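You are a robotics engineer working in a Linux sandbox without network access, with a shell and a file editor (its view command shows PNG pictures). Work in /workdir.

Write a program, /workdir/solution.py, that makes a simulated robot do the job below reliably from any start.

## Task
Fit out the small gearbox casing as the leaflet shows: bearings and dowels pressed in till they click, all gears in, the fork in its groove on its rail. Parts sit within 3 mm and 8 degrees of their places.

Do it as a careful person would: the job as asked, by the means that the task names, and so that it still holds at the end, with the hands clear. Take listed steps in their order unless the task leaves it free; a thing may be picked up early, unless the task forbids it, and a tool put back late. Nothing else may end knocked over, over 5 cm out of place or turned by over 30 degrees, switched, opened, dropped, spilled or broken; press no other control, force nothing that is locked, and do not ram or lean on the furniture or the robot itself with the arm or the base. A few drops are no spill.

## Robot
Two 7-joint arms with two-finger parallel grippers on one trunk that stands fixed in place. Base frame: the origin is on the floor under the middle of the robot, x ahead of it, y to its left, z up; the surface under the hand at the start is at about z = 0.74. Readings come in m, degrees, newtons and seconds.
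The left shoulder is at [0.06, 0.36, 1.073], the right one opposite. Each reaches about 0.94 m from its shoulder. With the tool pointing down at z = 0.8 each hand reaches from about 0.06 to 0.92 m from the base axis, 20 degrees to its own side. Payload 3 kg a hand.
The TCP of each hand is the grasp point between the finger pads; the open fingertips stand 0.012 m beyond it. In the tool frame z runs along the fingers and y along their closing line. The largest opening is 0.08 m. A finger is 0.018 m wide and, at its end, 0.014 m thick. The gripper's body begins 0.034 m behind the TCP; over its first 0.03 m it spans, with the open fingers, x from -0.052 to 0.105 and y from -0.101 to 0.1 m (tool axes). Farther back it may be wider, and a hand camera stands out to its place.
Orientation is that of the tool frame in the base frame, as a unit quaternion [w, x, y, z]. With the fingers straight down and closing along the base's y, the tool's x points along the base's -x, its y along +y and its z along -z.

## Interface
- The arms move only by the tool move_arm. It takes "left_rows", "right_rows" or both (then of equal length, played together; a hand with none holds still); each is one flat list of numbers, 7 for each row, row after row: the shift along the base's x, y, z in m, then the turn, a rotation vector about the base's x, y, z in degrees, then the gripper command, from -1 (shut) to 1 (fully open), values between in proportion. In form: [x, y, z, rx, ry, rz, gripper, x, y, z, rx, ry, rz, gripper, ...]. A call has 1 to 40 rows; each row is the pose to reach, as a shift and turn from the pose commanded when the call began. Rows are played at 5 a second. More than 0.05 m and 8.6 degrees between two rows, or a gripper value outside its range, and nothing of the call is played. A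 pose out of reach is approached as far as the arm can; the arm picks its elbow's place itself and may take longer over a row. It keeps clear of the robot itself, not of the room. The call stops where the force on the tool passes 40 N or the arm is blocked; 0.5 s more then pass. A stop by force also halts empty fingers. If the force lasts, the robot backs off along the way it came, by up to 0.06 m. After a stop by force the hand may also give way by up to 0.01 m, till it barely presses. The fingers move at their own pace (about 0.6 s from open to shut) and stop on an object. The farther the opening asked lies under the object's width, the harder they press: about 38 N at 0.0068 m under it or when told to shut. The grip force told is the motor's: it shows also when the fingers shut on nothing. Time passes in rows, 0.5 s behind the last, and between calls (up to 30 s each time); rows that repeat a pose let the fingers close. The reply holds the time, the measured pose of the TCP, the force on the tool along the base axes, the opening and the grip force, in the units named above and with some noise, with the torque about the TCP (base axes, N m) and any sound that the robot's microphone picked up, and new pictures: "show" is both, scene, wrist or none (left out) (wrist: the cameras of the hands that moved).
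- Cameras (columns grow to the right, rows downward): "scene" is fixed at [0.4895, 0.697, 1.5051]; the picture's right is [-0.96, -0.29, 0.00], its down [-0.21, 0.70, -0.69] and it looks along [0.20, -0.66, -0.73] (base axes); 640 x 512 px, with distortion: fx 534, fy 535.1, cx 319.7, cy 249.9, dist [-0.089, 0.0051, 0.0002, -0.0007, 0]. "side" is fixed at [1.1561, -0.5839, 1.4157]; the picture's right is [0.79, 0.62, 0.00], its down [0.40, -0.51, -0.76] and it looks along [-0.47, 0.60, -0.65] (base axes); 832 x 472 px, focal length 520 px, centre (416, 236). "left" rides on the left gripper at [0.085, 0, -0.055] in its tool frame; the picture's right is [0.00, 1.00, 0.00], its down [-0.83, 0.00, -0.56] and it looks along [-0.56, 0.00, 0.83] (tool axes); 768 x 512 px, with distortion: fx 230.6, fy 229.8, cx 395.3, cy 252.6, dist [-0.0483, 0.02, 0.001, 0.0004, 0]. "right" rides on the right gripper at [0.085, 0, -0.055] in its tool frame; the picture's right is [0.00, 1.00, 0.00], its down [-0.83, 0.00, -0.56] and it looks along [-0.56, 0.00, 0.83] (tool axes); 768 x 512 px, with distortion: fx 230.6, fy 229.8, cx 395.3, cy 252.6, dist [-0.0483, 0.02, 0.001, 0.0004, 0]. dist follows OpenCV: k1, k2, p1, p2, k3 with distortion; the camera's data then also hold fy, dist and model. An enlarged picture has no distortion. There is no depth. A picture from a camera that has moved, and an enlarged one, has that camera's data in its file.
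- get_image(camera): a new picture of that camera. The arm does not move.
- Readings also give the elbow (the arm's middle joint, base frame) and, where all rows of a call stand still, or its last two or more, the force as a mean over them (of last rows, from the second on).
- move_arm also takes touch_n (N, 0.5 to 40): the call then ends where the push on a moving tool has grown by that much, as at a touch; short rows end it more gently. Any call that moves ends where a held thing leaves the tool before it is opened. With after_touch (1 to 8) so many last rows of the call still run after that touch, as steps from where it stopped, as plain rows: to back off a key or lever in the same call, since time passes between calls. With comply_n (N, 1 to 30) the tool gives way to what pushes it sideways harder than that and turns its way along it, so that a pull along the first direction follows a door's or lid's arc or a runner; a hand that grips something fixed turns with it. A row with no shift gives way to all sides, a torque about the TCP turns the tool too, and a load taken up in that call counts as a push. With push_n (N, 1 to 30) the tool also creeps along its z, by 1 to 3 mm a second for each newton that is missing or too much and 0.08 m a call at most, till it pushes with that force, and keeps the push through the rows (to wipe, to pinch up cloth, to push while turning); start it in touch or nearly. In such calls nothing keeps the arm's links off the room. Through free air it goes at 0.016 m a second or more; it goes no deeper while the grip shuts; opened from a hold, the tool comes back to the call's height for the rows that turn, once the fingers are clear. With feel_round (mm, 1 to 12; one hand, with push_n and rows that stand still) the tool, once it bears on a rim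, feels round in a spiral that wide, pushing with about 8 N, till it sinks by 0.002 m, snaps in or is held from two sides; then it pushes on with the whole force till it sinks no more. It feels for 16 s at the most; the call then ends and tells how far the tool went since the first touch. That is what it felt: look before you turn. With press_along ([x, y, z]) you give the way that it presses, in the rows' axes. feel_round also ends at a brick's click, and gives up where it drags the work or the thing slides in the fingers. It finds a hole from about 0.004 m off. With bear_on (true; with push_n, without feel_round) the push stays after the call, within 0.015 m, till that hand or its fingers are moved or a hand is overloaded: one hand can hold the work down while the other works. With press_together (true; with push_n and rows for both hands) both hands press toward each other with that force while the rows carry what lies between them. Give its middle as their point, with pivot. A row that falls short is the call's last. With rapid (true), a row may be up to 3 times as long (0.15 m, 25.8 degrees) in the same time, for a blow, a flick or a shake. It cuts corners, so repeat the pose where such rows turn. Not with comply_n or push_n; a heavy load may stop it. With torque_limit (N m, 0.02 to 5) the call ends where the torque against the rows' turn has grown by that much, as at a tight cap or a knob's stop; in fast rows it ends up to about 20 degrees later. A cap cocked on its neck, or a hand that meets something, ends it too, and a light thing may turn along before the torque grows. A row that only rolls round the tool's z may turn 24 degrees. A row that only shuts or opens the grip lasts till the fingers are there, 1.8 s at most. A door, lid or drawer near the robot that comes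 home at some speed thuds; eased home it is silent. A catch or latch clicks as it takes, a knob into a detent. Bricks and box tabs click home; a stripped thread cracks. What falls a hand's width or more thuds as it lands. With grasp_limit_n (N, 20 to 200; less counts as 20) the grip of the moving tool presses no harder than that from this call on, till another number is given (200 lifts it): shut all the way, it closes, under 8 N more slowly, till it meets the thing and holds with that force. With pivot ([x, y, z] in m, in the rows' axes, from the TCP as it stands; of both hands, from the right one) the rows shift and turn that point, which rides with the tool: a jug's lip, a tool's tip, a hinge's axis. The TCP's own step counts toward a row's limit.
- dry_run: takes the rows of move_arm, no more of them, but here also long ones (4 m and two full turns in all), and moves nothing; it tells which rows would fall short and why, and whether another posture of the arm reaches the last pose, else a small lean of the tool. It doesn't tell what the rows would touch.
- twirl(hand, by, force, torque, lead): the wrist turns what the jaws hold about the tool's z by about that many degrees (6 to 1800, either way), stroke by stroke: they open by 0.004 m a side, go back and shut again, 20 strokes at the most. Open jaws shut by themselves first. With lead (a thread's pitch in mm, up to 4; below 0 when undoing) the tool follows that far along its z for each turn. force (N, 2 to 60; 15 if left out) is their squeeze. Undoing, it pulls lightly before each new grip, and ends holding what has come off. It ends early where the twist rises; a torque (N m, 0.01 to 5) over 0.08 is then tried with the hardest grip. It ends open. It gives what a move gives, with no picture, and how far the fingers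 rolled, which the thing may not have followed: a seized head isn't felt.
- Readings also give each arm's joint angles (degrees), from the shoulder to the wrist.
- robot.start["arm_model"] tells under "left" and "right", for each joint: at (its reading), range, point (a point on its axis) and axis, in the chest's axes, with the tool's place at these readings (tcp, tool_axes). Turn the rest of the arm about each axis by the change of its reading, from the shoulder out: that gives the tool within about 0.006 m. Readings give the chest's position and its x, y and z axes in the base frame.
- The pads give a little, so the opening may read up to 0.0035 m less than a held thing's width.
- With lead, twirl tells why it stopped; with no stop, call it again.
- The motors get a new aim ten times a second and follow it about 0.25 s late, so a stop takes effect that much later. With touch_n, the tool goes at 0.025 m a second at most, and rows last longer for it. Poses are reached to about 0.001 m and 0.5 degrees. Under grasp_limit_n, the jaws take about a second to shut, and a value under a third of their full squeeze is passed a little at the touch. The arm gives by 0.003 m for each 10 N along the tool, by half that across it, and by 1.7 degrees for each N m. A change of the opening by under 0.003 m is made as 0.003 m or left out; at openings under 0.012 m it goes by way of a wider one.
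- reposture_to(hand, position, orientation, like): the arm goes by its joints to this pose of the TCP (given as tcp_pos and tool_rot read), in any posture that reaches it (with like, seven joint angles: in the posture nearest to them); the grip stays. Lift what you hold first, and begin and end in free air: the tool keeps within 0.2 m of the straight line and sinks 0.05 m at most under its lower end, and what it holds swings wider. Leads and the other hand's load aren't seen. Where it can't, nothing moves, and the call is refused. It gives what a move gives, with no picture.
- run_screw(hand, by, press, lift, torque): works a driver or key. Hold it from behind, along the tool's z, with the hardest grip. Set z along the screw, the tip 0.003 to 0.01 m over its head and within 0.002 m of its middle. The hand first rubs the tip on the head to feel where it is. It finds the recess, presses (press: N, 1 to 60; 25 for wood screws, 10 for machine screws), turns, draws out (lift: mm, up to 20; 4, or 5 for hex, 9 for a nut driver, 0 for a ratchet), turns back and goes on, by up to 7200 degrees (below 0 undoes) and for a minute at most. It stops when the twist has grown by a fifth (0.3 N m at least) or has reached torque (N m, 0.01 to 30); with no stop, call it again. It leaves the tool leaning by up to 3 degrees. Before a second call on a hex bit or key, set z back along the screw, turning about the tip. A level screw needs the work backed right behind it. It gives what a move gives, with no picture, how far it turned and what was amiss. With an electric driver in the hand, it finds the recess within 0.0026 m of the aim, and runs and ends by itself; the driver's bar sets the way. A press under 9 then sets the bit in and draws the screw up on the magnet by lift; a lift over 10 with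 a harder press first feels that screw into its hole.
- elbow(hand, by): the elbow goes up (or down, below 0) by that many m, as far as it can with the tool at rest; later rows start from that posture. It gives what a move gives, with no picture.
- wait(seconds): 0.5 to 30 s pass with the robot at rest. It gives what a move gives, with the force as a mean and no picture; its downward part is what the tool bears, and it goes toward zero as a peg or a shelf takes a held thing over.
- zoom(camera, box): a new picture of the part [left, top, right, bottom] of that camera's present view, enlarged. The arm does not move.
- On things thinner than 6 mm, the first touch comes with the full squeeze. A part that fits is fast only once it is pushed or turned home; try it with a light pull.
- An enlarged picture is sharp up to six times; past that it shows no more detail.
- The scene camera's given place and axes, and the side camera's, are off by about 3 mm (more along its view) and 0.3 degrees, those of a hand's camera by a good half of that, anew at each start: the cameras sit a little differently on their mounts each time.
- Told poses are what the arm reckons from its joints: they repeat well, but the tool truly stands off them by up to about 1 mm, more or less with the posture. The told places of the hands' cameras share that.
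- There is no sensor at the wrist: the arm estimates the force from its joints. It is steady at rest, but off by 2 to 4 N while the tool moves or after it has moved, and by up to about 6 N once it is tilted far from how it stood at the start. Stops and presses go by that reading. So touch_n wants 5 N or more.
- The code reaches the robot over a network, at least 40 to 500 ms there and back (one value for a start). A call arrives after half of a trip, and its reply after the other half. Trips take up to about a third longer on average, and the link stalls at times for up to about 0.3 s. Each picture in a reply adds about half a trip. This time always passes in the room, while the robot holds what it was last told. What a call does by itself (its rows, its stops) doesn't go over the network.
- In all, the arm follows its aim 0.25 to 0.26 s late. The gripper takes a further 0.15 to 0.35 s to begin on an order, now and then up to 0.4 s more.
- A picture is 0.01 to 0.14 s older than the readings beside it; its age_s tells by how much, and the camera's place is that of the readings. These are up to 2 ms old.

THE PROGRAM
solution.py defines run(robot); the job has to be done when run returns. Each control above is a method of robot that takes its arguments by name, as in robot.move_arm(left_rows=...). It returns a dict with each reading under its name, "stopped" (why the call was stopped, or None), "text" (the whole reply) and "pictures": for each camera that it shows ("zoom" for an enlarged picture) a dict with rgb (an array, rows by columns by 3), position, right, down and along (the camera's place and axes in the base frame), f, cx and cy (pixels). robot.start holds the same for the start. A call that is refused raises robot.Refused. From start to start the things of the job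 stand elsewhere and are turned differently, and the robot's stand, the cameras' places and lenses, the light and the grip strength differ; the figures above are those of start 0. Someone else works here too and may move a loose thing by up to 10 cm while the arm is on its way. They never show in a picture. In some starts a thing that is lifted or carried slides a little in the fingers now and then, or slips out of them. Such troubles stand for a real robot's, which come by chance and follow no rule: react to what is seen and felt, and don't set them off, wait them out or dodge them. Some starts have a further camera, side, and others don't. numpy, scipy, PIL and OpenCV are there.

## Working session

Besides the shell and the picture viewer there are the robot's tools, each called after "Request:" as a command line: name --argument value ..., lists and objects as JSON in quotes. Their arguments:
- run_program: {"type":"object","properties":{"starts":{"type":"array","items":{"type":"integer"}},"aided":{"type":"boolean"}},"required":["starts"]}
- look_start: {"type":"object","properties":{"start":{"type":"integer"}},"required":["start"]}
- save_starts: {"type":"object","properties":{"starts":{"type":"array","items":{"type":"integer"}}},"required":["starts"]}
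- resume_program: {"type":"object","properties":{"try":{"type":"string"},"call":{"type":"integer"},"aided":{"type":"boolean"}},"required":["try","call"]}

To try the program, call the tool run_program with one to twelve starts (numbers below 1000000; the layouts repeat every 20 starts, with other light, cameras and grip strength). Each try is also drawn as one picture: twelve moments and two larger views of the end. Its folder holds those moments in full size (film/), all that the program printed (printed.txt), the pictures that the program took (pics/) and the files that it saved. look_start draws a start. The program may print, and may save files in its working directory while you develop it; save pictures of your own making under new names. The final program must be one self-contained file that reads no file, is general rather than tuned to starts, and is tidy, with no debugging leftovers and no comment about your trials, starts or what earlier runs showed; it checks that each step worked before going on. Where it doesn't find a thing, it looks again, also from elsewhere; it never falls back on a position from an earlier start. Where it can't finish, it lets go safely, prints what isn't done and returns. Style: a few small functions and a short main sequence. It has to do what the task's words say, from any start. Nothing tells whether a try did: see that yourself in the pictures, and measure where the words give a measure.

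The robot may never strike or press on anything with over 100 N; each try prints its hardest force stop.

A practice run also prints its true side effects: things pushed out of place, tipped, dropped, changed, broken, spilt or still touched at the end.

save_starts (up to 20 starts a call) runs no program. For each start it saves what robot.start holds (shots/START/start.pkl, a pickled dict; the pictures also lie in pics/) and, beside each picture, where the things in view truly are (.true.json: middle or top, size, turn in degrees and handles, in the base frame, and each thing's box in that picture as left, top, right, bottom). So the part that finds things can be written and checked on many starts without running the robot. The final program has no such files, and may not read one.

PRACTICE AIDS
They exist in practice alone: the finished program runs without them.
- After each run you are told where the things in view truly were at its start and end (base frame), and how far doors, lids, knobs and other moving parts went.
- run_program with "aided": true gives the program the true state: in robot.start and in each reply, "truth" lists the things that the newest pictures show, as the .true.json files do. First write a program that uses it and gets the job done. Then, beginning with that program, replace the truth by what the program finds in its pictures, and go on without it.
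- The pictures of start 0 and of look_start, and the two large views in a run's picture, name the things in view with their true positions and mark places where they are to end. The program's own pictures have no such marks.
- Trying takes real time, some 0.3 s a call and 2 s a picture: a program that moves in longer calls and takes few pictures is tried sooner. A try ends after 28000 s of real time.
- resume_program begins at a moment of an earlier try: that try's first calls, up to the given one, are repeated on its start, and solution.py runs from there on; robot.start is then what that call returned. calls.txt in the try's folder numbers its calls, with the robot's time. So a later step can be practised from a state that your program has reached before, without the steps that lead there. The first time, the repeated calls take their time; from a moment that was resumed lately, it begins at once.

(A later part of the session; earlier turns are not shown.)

Request:
run_program --starts '[144,145,148,149,154,155,160,163,165,166,167,178]' --aided true

```text
start 144: the program ran to its end; ended at 704 s after 366 calls; force stops 0; side effects: none; picture: runs/046_start144/film.png
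truly, at the start (base frame, m): ring magnet middle [0.46, 0.073, 0.757], turned -150.0 degrees; final drive wheel middle [0.486, 0.339, 0.789], turned -133.0 degrees; two-gear layshaft middle [0.59, 0.195, 0.791], turned -90.0 degrees; reverse gear middle [0.625, -0.15, 0.758], turned -90.0 degrees; grooved drive shaft middle [0.585, 0.537, 0.757], turned 5.0 degrees; bronze selector fork middle [0.56, -0.353, 0.751], turned 16.0 degrees; selector rail middle [0.48, 0.185, 0.797], turned -90.0 degrees; red-sealed bearing middle [0.445, -0.005, 0.758], turned -101.0 degrees; small sealed bearing middle [0.441, -0.117, 0.757], turned 107.0 degrees; small sealed bearing middle [0.496, -0.134, 0.757], turned 14.0 degrees; locating dowel middle [0.498, -0.402, 0.745], turned -72.0 degrees; locating dowel middle [0.582, -0.271, 0.757], turned 12.0 degrees; casing parts board middle [0.54, 0.02, 0.756], turned -90.0 degrees; small gearbox casing middle [0.573, 0.021, 0.785], turned -90.0 degrees; gearbox leaflet middle [0.832, -0.094, 0.873], turned -96.0 degrees
truly, at the end (base frame, m): ring magnet middle [0.533, 0.003, 0.773], turned -165.0 degrees; final drive wheel middle [0.575, 0.077, 0.797], turned -126.0 degrees; two-gear layshaft middle [0.575, 0.025, 0.799], turned -91.0 degrees; reverse gear middle [0.61, -0.021, 0.807], turned 15.0 degrees; grooved drive shaft middle [0.575, -0.021, 0.812], turned -1.0 degrees; bronze selector fork middle [0.575, -0.043, 0.826], turned -90.0 degrees; selector rail middle [0.575, -0.062, 0.817], turned -121.0 degrees; red-sealed bearing middle [0.575, 0.077, 0.774], turned 152.0 degrees; small sealed bearing middle [0.575, 0.025, 0.775], turned 46.0 degrees; small sealed bearing middle [0.575, -0.021, 0.775], turned 59.0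 degrees; locating dowel middle [0.519, -0.079, 0.797], turned 58.0 degrees; locating dowel middle [0.637, 0.111, 0.797], turned 157.0 degrees
near dowel: the part slipped out on the way
All parts are fitted.
fitted 12 clock 702.4 cpu 92 calls 361

start 145: the program ran to its end; ended at 649 s after 377 calls; force stops 0; side effects: none; picture: runs/046_start145/film.png
truly, at the start (base frame, m): ring magnet middle [0.515, -0.036, 0.757], turned -73.0 degrees; final drive wheel middle [0.535, 0.305, 0.789], turned -90.0 degrees; two-gear layshaft middle [0.7, 0.226, 0.79], turned 28.0 degrees; reverse gear middle [0.505, 0.032, 0.758], turned -23.0 degrees; grooved drive shaft middle [0.552, 0.399, 0.79], turned 93.0 degrees; bronze selector fork middle [0.605, -0.286, 0.754], turned -146.0 degrees; selector rail middle [0.53, 0.215, 0.797], turned -90.0 degrees; red-sealed bearing middle [0.493, 0.12, 0.758], turned 55.0 degrees; small sealed bearing middle [0.488, -0.141, 0.757], turned -113.0 degrees; small sealed bearing middle [0.588, -0.15, 0.757], turned -13.0 degrees; locating dowel middle [0.547, -0.187, 0.757], turned 90.0 degrees; locating dowel middle [0.609, -0.227, 0.757], turned -14.0 degrees; casing parts board middle [0.59, 0.05, 0.756], turned -90.0 degrees; small gearbox casing middle [0.623, 0.051, 0.785], turned -90.0 degrees
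truly, at the end (base frame, m): ring magnet middle [0.582, 0.033, 0.773], turned -73.0 degrees; final drive wheel middle [0.625, 0.107, 0.797], turned -91.0 degrees; two-gear layshaft middle [0.625, 0.056, 0.799], turned 56.0 degrees; reverse gear middle [0.659, 0.01, 0.807], turned -98.0 degrees; grooved drive shaft middle [0.625, 0.009, 0.812], turned 93.0 degrees; bronze selector fork middle [0.625, -0.013, 0.826], turned -90.0 degrees; selector rail middle [0.625, -0.033, 0.817], turned -135.0 degrees; red-sealed bearing middle [0.625, 0.107, 0.774], turned -50.0 degrees; small sealed bearing middle [0.625, 0.055, 0.775], turned -173.0 degrees; small sealed bearing middle [0.625, 0.009, 0.775], turned -59.0 degrees; locating dowel middle [0.569, -0.049, 0.797], turned -81.0 degrees; locating dowel middle [0.687, 0.141, 0.797], turned 140.0 degrees
final drive wheel: the part slipped out on the way
All parts are fitted.
fitted 12 clock 648.2 cpu 143 calls 372

start 148: the program ran to its end; ended at 695 s after 374 calls; force stops 0; side effects: none; picture: runs/046_start148/film.png
truly, at the start (base frame, m): ring magnet middle [0.488, -0.177, 0.757], turned 125.0 degrees; final drive wheel middle [0.476, 0.266, 0.787], turned -91.0 degrees; two-gear layshaft middle [0.698, 0.179, 0.791], turned 179.0 degrees; reverse gear middle [0.675, -0.17, 0.758], turned -90.0 degrees; grooved drive shaft middle [0.65, 0.265, 0.804], turned -90.0 degrees; bronze selector fork middle [0.653, -0.348, 0.751], turned -3.0 degrees; selector rail middle [0.53, 0.165, 0.797], turned -90.0 degrees; red-sealed bearing middle [0.61, -0.17, 0.758], turned -90.0 degrees; small sealed bearing middle [0.495, 0.06, 0.757], turned -65.0 degrees; small sealed bearing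 middle [0.555, -0.19, 0.757], turned -90.0 degrees; locating dowel middle [0.558, -0.229, 0.757], turned -36.0 degrees; locating dowel middle [0.596, -0.285, 0.757], turned 151.0 degrees; casing parts board middle [0.59, 0.0, 0.756], turned -90.0 degrees; small gearbox casing middle [0.623, 0.001, 0.785], turned -90.0 degrees
truly, at the end (base frame, m): ring magnet middle [0.582, -0.016, 0.773], turned 125.0 degrees; final drive wheel middle [0.625, 0.057, 0.797], turned -91.0 degrees; two-gear layshaft middle [0.625, 0.005, 0.799], turned 179.0 degrees; reverse gear middle [0.659, -0.041, 0.807], turned 15.0 degrees; grooved drive shaft middle [0.625, -0.041, 0.812], turned -91.0 degrees; bronze selector fork middle [0.625, -0.063, 0.826], turned -89.0 degrees; selector rail middle [0.625, -0.083, 0.817], turned -135.0 degrees; red-sealed bearing middle [0.625, 0.057, 0.774], turned -45.0 degrees; small sealed bearing middle [0.625, 0.005, 0.775], turned -141.0 degrees; small sealed bearing middle [0.625, -0.041, 0.775], turned -105.0 degrees; locating dowel middle [0.687, 0.091, 0.797], turned -53.0 degrees; locating dowel middle [0.569, -0.099, 0.797], turned 23.0 degrees
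All parts are fitted.
fitted 12 clock 693.6 cpu 109 calls 369

start 149: the program ran to its end; ended at 697 s after 394 calls; force stops 0; side effects: none; picture: runs/046_start149/film.png
truly, at the start (base frame, m): ring magnet middle [0.415, 0.006, 0.757], turned 88.0 degrees; final drive wheel middle [0.378, 0.405, 0.788], turned -30.0 degrees; two-gear layshaft middle [0.385, 0.145, 0.789], turned 103.0 degrees; reverse gear middle [0.593, -0.108, 0.758], turned -96.0 degrees; grooved drive shaft middle [0.519, 0.448, 0.79], turned -155.0 degrees; bronze selector fork middle [0.548, -0.236, 0.754], turned -103.0 degrees; selector rail middle [0.43, 0.265, 0.797], turned -90.0 degrees; red-sealed bearing middle [0.51, -0.07, 0.758], turned -90.0 degrees; small sealed bearing middle [0.408, -0.098, 0.757], turned 77.0 degrees; small sealed bearing middle [0.455, -0.09, 0.757], turned -90.0 degrees; locating dowel middle [0.599, -0.17, 0.757], turned 162.0 degrees; locating dowel middle [0.456, -0.199, 0.757], turned 73.0 degrees; gearbox leaflet middle [0.804, 0.03, 0.873], turned -89.0 degrees; small gearbox casing middle [0.523, 0.101, 0.785], turned -90.0 degrees; casing parts board middle [0.49, 0.1, 0.756], turned -90.0 degrees
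truly, at the end (base frame, m): ring magnet middle [0.483, 0.083, 0.773], turned 74.0 degrees; final drive wheel middle [0.525, 0.157, 0.797], turned -27.0 degrees; two-gear layshaft middle [0.525, 0.105, 0.799], turned 103.0 degrees; reverse gear middle [0.559, 0.059, 0.807], turned 5.0 degrees; grooved drive shaft middle [0.525, 0.059, 0.812], turned -155.0 degrees; bronze selector fork middle [0.525, 0.037, 0.826], turned -90.0 degrees; selector rail middle [0.525, 0.017, 0.817], turned -179.0 degrees; red-sealed bearing middle [0.525, 0.157, 0.774], turned 135.0 degrees; small sealed bearing middle [0.525, 0.105, 0.775], turned 17.0 degrees; small sealed bearing middle [0.525, 0.059, 0.775], turned -136.0 degrees; locating dowel middle [0.587, 0.191, 0.797], turned -18.0 degrees; locating dowel middle [0.469, 0.001, 0.797], turned -17.0 degrees; casing parts board middle [0.49, 0.1, 0.756], turned -90.0 degrees
third bearing: the part slipped out on the way
reverse gear: the part slipped out on the way
All parts are fitted.
fitted 12 clock 696.5 cpu 111 calls 389

start 154: the program ran to its end; ended at 566 s after 351 calls; force stops 0; side effects: none; picture: runs/046_start154/film.png
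truly, at the start (base frame, m): ring magnet middle [0.502, -0.011, 0.757], turned 127.0 degrees; final drive wheel middle [0.558, 0.306, 0.775], turned 27.0 degrees; two-gear layshaft middle [0.64, 0.125, 0.791], turned -90.0 degrees; reverse gear middle [0.696, -0.21, 0.758], turned 115.0 degrees; grooved drive shaft middle [0.721, 0.462, 0.757], turned 120.0 degrees; bronze selector fork middle [0.548, -0.407, 0.751], turned 50.0 degrees; selector rail middle [0.53, 0.115, 0.797], turned -90.0 degrees; red-sealed bearing middle [0.61, -0.22, 0.758], turned -90.0 degrees; small sealed bearing middle [0.5, -0.24, 0.757], turned -90.0 degrees; small sealed bearing middle [0.554, -0.215, 0.757], turned 105.0 degrees; locating dowel middle [0.702, -0.431, 0.745], turned -74.0 degrees; locating dowel middle [0.625, -0.341, 0.757], turned 145.0 degrees; small gearbox casing middle [0.623, -0.049, 0.785], turned -90.0 degrees; casing parts board middle [0.59, -0.05, 0.756], turned -90.0 degrees
truly, at the end (base frame, m): ring magnet middle [0.582, -0.066, 0.773], turned 127.0 degrees; final drive wheel middle [0.625, 0.007, 0.797], turned 27.0 degrees; two-gear layshaft middle [0.625, -0.044, 0.799], turned -94.0 degrees; reverse gear middle [0.66, -0.091, 0.807], turned -144.0 degrees; grooved drive shaft middle [0.625, -0.091, 0.812], turned 135.0 degrees; bronze selector fork middle [0.625, -0.113, 0.826], turned -90.0 degrees; selector rail middle [0.625, -0.133, 0.817], turned -45.0 degrees; red-sealed bearing middle [0.625, 0.007, 0.774], turned -45.0 degrees; small sealed bearing middle [0.625, -0.045, 0.775], turned -30.0 degrees; small sealed bearing middle [0.625, -0.091, 0.775], turned 150.0 degrees; locating dowel middle [0.569, -0.149, 0.797], turned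 -169.0 degrees; locating dowel middle [0.687, 0.042, 0.797], turned 35.0 degrees
All parts are fitted.
fitted 12 clock 565.8 cpu 71 calls 346

start 155: the program ran to its end; ended at 743 s after 401 calls; force stops 0; side effects: none; picture: runs/046_start155/film.png
truly, at the start (base frame, m): ring magnet middle [0.531, -0.087, 0.757], turned -136.0 degrees; final drive wheel middle [0.529, 0.311, 0.772], turned -16.0 degrees; two-gear layshaft middle [0.69, 0.125, 0.791], turned -90.0 degrees; reverse gear middle [0.725, -0.22, 0.758], turned -90.0 degrees; grooved drive shaft middle [0.732, 0.491, 0.757], turned -34.0 degrees; bronze selector fork middle [0.711, -0.38, 0.758], turned 144.0 degrees; selector rail middle [0.58, 0.115, 0.797], turned -90.0 degrees; red-sealed bearing middle [0.66, -0.22, 0.758], turned -90.0 degrees; small sealed bearing middle [0.536, -0.172, 0.757], turned -54.0 degrees; small sealed bearing middle [0.533, 0.007, 0.757], turned 67.0 degrees; locating dowel middle [0.558, -0.281, 0.757], turned -130.0 degrees; locating dowel middle [0.591, -0.369, 0.757], turned 50.0 degrees; casing parts board middle [0.64, -0.05, 0.756], turned -90.0 degrees; small gearbox casing middle [0.673, -0.049, 0.785], turned -90.0 degrees
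truly, at the end (base frame, m): ring magnet middle [0.632, -0.067, 0.773], turned -137.0 degrees; final drive wheel middle [0.675, 0.007, 0.797], turned -26.0 degrees; two-gear layshaft middle [0.675, -0.045, 0.799], turned -90.0 degrees; reverse gear middle [0.709, -0.091, 0.807], turned -160.0 degrees; grooved drive shaft middle [0.675, -0.091, 0.812], turned -104.0 degrees; bronze selector fork middle [0.675, -0.112, 0.826], turned -90.0 degrees; selector rail middle [0.675, -0.132, 0.817], turned -45.0 degrees; red-sealed bearing middle [0.675, 0.007, 0.774], turned -45.0 degrees; small sealed bearing middle [0.675, -0.091, 0.775], turned -9.0 degrees; small sealed bearing middle [0.675, -0.045, 0.775], turned 97.0 degrees; locating dowel middle [0.619, -0.149, 0.797], turned -160.0 degrees; locating dowel middle [0.737, 0.041, 0.797], turned -172.0 degrees
reverse gear: the part slipped out on the way
reverse gear: the part slipped out on the way
All parts are fitted.
fitted 12 clock 741.4 cpu 90 calls 395

start 160: the program ran to its end; ended at 578 s after 351 calls; force stops 0; side effects: none; picture: runs/046_start160/film.png
truly, at the start (base frame, m): ring magnet middle [0.613, -0.002, 0.757], turned -132.0 degrees; final drive wheel middle [0.685, 0.373, 0.772], turned 78.0 degrees; two-gear layshaft middle [0.74, 0.175, 0.791], turned -90.0 degrees; reverse gear middle [0.775, -0.17, 0.758], turned -90.0 degrees; grooved drive shaft middle [0.75, 0.265, 0.804], turned -90.0 degrees; bronze selector fork middle [0.717, -0.356, 0.751], turned 147.0 degrees; selector rail middle [0.63, 0.165, 0.797], turned -90.0 degrees; red-sealed bearing middle [0.599, -0.138, 0.758], turned -170.0 degrees; small sealed bearing middle [0.597, -0.081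, 0.757], turned 162.0 degrees; small sealed bearing middle [0.655, -0.19, 0.757], turned -90.0 degrees; locating dowel middle [0.777, -0.376, 0.745], turned -57.0 degrees; locating dowel middle [0.63, -0.348, 0.745], turned -17.0 degrees; casing parts board middle [0.69, 0.0, 0.756], turned -90.0 degrees; small gearbox casing middle [0.723, 0.001, 0.785], turned -90.0 degrees
truly, at the end (base frame, m): ring magnet middle [0.682, -0.017, 0.773], turned -132.0 degrees; final drive wheel middle [0.725, 0.058, 0.797], turned 64.0 degrees; two-gear layshaft middle [0.725, 0.005, 0.799], turned -89.0 degrees; reverse gear middle [0.759, -0.041, 0.807], turned 15.0 degrees; grooved drive shaft middle [0.725, -0.041, 0.812], turned -90.0 degrees; bronze selector fork middle [0.725, -0.062, 0.826], turned -90.0 degrees; selector rail middle [0.725, -0.082, 0.817], turned -135.0 degrees; red-sealed bearing middle [0.725, 0.057, 0.774], turned 160.0 degrees; small sealed bearing middle [0.725, 0.005, 0.775], turned 102.0 degrees; small sealed bearing middle [0.725, -0.041, 0.775], turned -45.0 degrees; locating dowel middle [0.787, 0.091, 0.797], turned -169.0 degrees; locating dowel middle [0.669, -0.099, 0.797], turned -168.0 degrees
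All parts are fitted.
fitted 12 clock 577.3 cpu 78 calls 346

start 163: the program ran to its end; ended at 658 s after 380 calls; force stops 0; side effects: none; picture: runs/046_start163/film.png
truly, at the start (base frame, m): ring magnet middle [0.566, 0.124, 0.757], turned -66.0 degrees; final drive wheel middle [0.585, 0.305, 0.789], turned -90.0 degrees; two-gear layshaft middle [0.69, 0.225, 0.791], turned -90.0 degrees; reverse gear middle [0.722, -0.138, 0.758], turned 2.0 degrees; grooved drive shaft middle [0.645, 0.404, 0.79], turned 117.0 degrees; bronze selector fork middle [0.741, -0.243, 0.762], turned 170.0 degrees; selector rail middle [0.58, 0.215, 0.797], turned -90.0 degrees; red-sealed bearing middle [0.552, 0.023, 0.758], turned 176.0 degrees; small sealed bearing middle [0.549, -0.08, 0.757], turned -138.0 degrees; small sealed bearing middle [0.657, -0.119, 0.757], turned -52.0 degrees; locating dowel middle [0.627, -0.354, 0.745], turned 128.0 degrees; locating dowel middle [0.568, -0.298, 0.745], turned -69.0 degrees; casing parts board middle [0.64, 0.05, 0.756], turned -90.0 degrees; small gearbox casing middle [0.673, 0.051, 0.785], turned -90.0 degrees
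truly, at the end (base frame, m): ring magnet middle [0.632, 0.033, 0.773], turned -82.0 degrees; final drive wheel middle [0.675, 0.107, 0.797], turned -90.0 degrees; two-gear layshaft middle [0.675, 0.055, 0.799], turned -89.0 degrees; reverse gear middle [0.709, 0.009, 0.807], turned 107.0 degrees; grooved drive shaft middle [0.675, 0.009, 0.812], turned 116.0 degrees; bronze selector fork middle [0.675, -0.013, 0.826], turned -90.0 degrees; selector rail middle [0.675, -0.033, 0.817], turned -136.0 degrees; red-sealed bearing middle [0.675, 0.107, 0.774], turned 70.0 degrees; small sealed bearing middle [0.675, 0.055, 0.775], turned 162.0 degrees; small sealed bearing middle [0.675, 0.009, 0.775], turned -32.0 degrees; locating dowel middle [0.619, -0.049, 0.797], turned 12.0 degrees; locating dowel middle [0.737, 0.141, 0.797], turned 86.0 degrees
third bearing: the part slipped out on the way
All parts are fitted.
fitted 12 clock 657.2 cpu 95 calls 375

start 165: the program ran to its end; ended at 676 s after 390 calls; force stops 0; side effects: none; picture: runs/046_start165/film.png
truly, at the start (base frame, m): ring magnet middle [0.515, -0.036, 0.757], turned -73.0 degrees; final drive wheel middle [0.535, 0.305, 0.789], turned -90.0 degrees; two-gear layshaft middle [0.7, 0.226, 0.79], turned 28.0 degrees; reverse gear middle [0.505, 0.032, 0.758], turned -23.0 degrees; grooved drive shaft middle [0.552, 0.399, 0.79], turned 93.0 degrees; bronze selector fork middle [0.605, -0.286, 0.754], turned -146.0 degrees; selector rail middle [0.53, 0.215, 0.797], turned -90.0 degrees; red-sealed bearing middle [0.493, 0.12, 0.758], turned 55.0 degrees; small sealed bearing middle [0.488, -0.141, 0.757], turned -113.0 degrees; small sealed bearing middle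 [0.588, -0.15, 0.757], turned -13.0 degrees; locating dowel middle [0.547, -0.187, 0.757], turned 90.0 degrees; locating dowel middle [0.609, -0.227, 0.757], turned -14.0 degrees; casing parts board middle [0.59, 0.05, 0.756], turned -90.0 degrees; small gearbox casing middle [0.623, 0.051, 0.785], turned -90.0 degrees
truly, at the end (base frame, m): ring magnet middle [0.582, 0.033, 0.773], turned -73.0 degrees; final drive wheel middle [0.625, 0.107, 0.797], turned -90.0 degrees; two-gear layshaft middle [0.625, 0.055, 0.799], turned 26.0 degrees; reverse gear middle [0.659, 0.009, 0.807], turned -98.0 degrees; grooved drive shaft middle [0.625, 0.009, 0.812], turned 93.0 degrees; bronze selector fork middle [0.625, -0.012, 0.826], turned -90.0 degrees; selector rail middle [0.625, -0.033, 0.817], turned -135.0 degrees; red-sealed bearing middle [0.625, 0.107, 0.774], turned -50.0 degrees; small sealed bearing middle [0.625, 0.055, 0.775], turned -173.0 degrees; small sealed bearing middle [0.625, 0.009, 0.775], turned 32.0 degrees; locating dowel middle [0.569, -0.049, 0.797], turned -81.0 degrees; locating dowel middle [0.687, 0.141, 0.797], turned 158.0 degrees
selector fork: the part slipped out on the way
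All parts are fitted.
fitted 12 clock 674.9 cpu 96 calls 384

start 166: the program ran to its end; ended at 682 s after 379 calls; force stops 0; side effects: none; picture: runs/046_start166/film.png
truly, at the start (base frame, m): ring magnet middle [0.495, -0.071, 0.757], turned -115.0 degrees; final drive wheel middle [0.501, 0.414, 0.772], turned 34.0 degrees; two-gear layshaft middle [0.481, 0.042, 0.789], turned -170.0 degrees; reverse gear middle [0.668, -0.107, 0.758], turned -147.0 degrees; grooved drive shaft middle [0.628, 0.404, 0.79], turned 91.0 degrees; bronze selector fork middle [0.582, -0.287, 0.751], turned 11.0 degrees; selector rail middle [0.53, 0.215, 0.797], turned -90.0 degrees; red-sealed bearing middle [0.61, -0.12, 0.758], turned -90.0 degrees; small sealed bearing middle [0.5, -0.14, 0.757], turned -90.0 degrees; small sealed bearing middle [0.555, -0.14, 0.757], turned -90.0 degrees; locating dowel middle [0.697, -0.337, 0.745], turned -13.0 degrees; locating dowel middle [0.649, -0.219, 0.757], turned -68.0 degrees; casing parts board middle [0.59, 0.05, 0.756], turned -90.0 degrees; small gearbox casing middle [0.623, 0.051, 0.785], turned -90.0 degrees
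truly, at the end (base frame, m): ring magnet middle [0.582, 0.034, 0.773], turned -86.0 degrees; final drive wheel middle [0.625, 0.107, 0.797], turned 34.0 degrees; two-gear layshaft middle [0.625, 0.055, 0.799], turned -171.0 degrees; reverse gear middle [0.659, 0.009, 0.807], turned -29.0 degrees; grooved drive shaft middle [0.625, 0.01, 0.812], turned 92.0 degrees; bronze selector fork middle [0.625, -0.012, 0.826], turned -91.0 degrees; selector rail middle [0.625, -0.032, 0.817], turned -135.0 degrees; red-sealed bearing middle [0.625, 0.107, 0.774], turned 134.0 degrees; small sealed bearing middle [0.625, 0.055, 0.775], turned -150.0 degrees; small sealed bearing middle [0.625, 0.009, 0.775], turned -135.0 degrees; locating dowel middle [0.569, -0.049, 0.797], turned -157.0 degrees; locating dowel middle [0.687, 0.141, 0.797], turned 86.0 degrees
layshaft: the part slipped out on the way
All parts are fitted.
fitted 12 clock 681.1 cpu 101 calls 373

start 167: the program ran to its end; ended at 805 s after 383 calls; force stops 0; side effects: none; picture: runs/046_start167/film.png
truly, at the start (base frame, m): ring magnet middle [0.56, -0.198, 0.757], turned 141.0 degrees; final drive wheel middle [0.585, 0.155, 0.789], turned -90.0 degrees; two-gear layshaft middle [0.69, 0.075, 0.791], turned -90.0 degrees; reverse gear middle [0.733, -0.287, 0.758], turned 78.0 degrees; grooved drive shaft middle [0.64, 0.233, 0.79], turned 141.0 degrees; bronze selector fork middle [0.682, -0.379, 0.763], turned 35.0 degrees; selector rail middle [0.58, 0.065, 0.797], turned -90.0 degrees; red-sealed bearing middle [0.549, -0.099, 0.758], turned 76.0 degrees; small sealed bearing middle [0.55, -0.29, 0.757], turned -90.0 degrees; small sealed bearing middle [0.661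, -0.277, 0.757], turned -35.0 degrees; locating dowel middle [0.63, -0.346, 0.757], turned -177.0 degrees; locating dowel middle [0.638, -0.447, 0.745], turned -118.0 degrees; casing parts board middle [0.64, -0.1, 0.756], turned -90.0 degrees; small gearbox casing middle [0.673, -0.099, 0.785], turned -90.0 degrees
truly, at the end (base frame, m): ring magnet middle [0.631, -0.116, 0.773], turned 141.0 degrees; final drive wheel middle [0.675, -0.043, 0.797], turned -90.0 degrees; two-gear layshaft middle [0.675, -0.095, 0.799], turned -133.0 degrees; reverse gear middle [0.709, -0.141, 0.807], turned 2.0 degrees; grooved drive shaft middle [0.675, -0.141, 0.812], turned 140.0 degrees; bronze selector fork middle [0.675, -0.163, 0.826], turned -91.0 degrees; selector rail middle [0.675, -0.183, 0.817], turned -135.0 degrees; red-sealed bearing middle [0.675, -0.043, 0.774], turned 151.0 degrees; small sealed bearing middle [0.675, -0.095, 0.775], turned -30.0 degrees; small sealed bearing middle [0.675, -0.141, 0.775], turned -20.0 degrees; locating dowel middle [0.619, -0.199, 0.797], turned 17.0 degrees; locating dowel middle [0.737, -0.009, 0.797], turned 17.0 degrees
layshaft: the part slipped out on the way
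layshaft: the part slipped out on the way
All parts are fitted.
fitted 12 clock 802.5 cpu 97 calls 378

start 178: the program ran to its end; ended at 757 s after 413 calls; force stops 0; side effects: none; picture: runs/046_start178/film.png
truly, at the start (base frame, m): ring magnet middle [0.54, -0.053, 0.757], turned 84.0 degrees; final drive wheel middle [0.707, 0.426, 0.772], turned -9.0 degrees; two-gear layshaft middle [0.69, 0.245, 0.791], turned -90.0 degrees; reverse gear middle [0.535, 0.105, 0.758], turned -155.0 degrees; grooved drive shaft middle [0.7, 0.335, 0.804], turned -90.0 degrees; bronze selector fork middle [0.635, -0.299, 0.751], turned 4.0 degrees; selector rail middle [0.58, 0.235, 0.797], turned -90.0 degrees; red-sealed bearing middle [0.706, -0.108, 0.758], turned -146.0 degrees; small sealed bearing middle [0.55, -0.12, 0.757], turned -90.0 degrees; small sealed bearing middle [0.605, -0.12, 0.757], turned -90.0 degrees; locating dowel middle [0.688, -0.161, 0.757], turned 128.0 degrees; locating dowel middle [0.738, -0.278, 0.745], turned 95.0 degrees; casing parts board middle [0.64, 0.07, 0.756], turned -90.0 degrees; small gearbox casing middle [0.673, 0.071, 0.785], turned -90.0 degrees; gearbox leaflet middle [0.929, -0.022, 0.873], turned -97.0 degrees
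truly, at the end (base frame, m): ring magnet middle [0.632, 0.053, 0.773], turned 83.0 degrees; final drive wheel middle [0.675, 0.128, 0.797], turned -15.0 degrees; two-gear layshaft middle [0.675, 0.076, 0.799], turned -54.0 degrees; reverse gear middle [0.709, 0.029, 0.807], turned 130.0 degrees; grooved drive shaft middle [0.675, 0.03, 0.812], turned -90.0 degrees; bronze selector fork middle [0.675, 0.007, 0.826], turned -91.0 degrees; selector rail middle [0.675, -0.013, 0.817], turned -135.0 degrees; small sealed bearing middle [0.675, 0.029, 0.775], turned -52.0 degrees; small sealed bearing middle [0.675, 0.075, 0.775], turned -150.0 degrees; locating dowel middle [0.619, -0.029, 0.797], turned 37.0 degrees; locating dowel middle [0.737, 0.162, 0.797], turned -90.0 degrees
red bearing: the part slipped out on the way
third bearing: the part slipped out on the way
layshaft: the part slipped out on the way
All parts are fitted.
fitted 12 clock 756.2 cpu 132 calls 406
```

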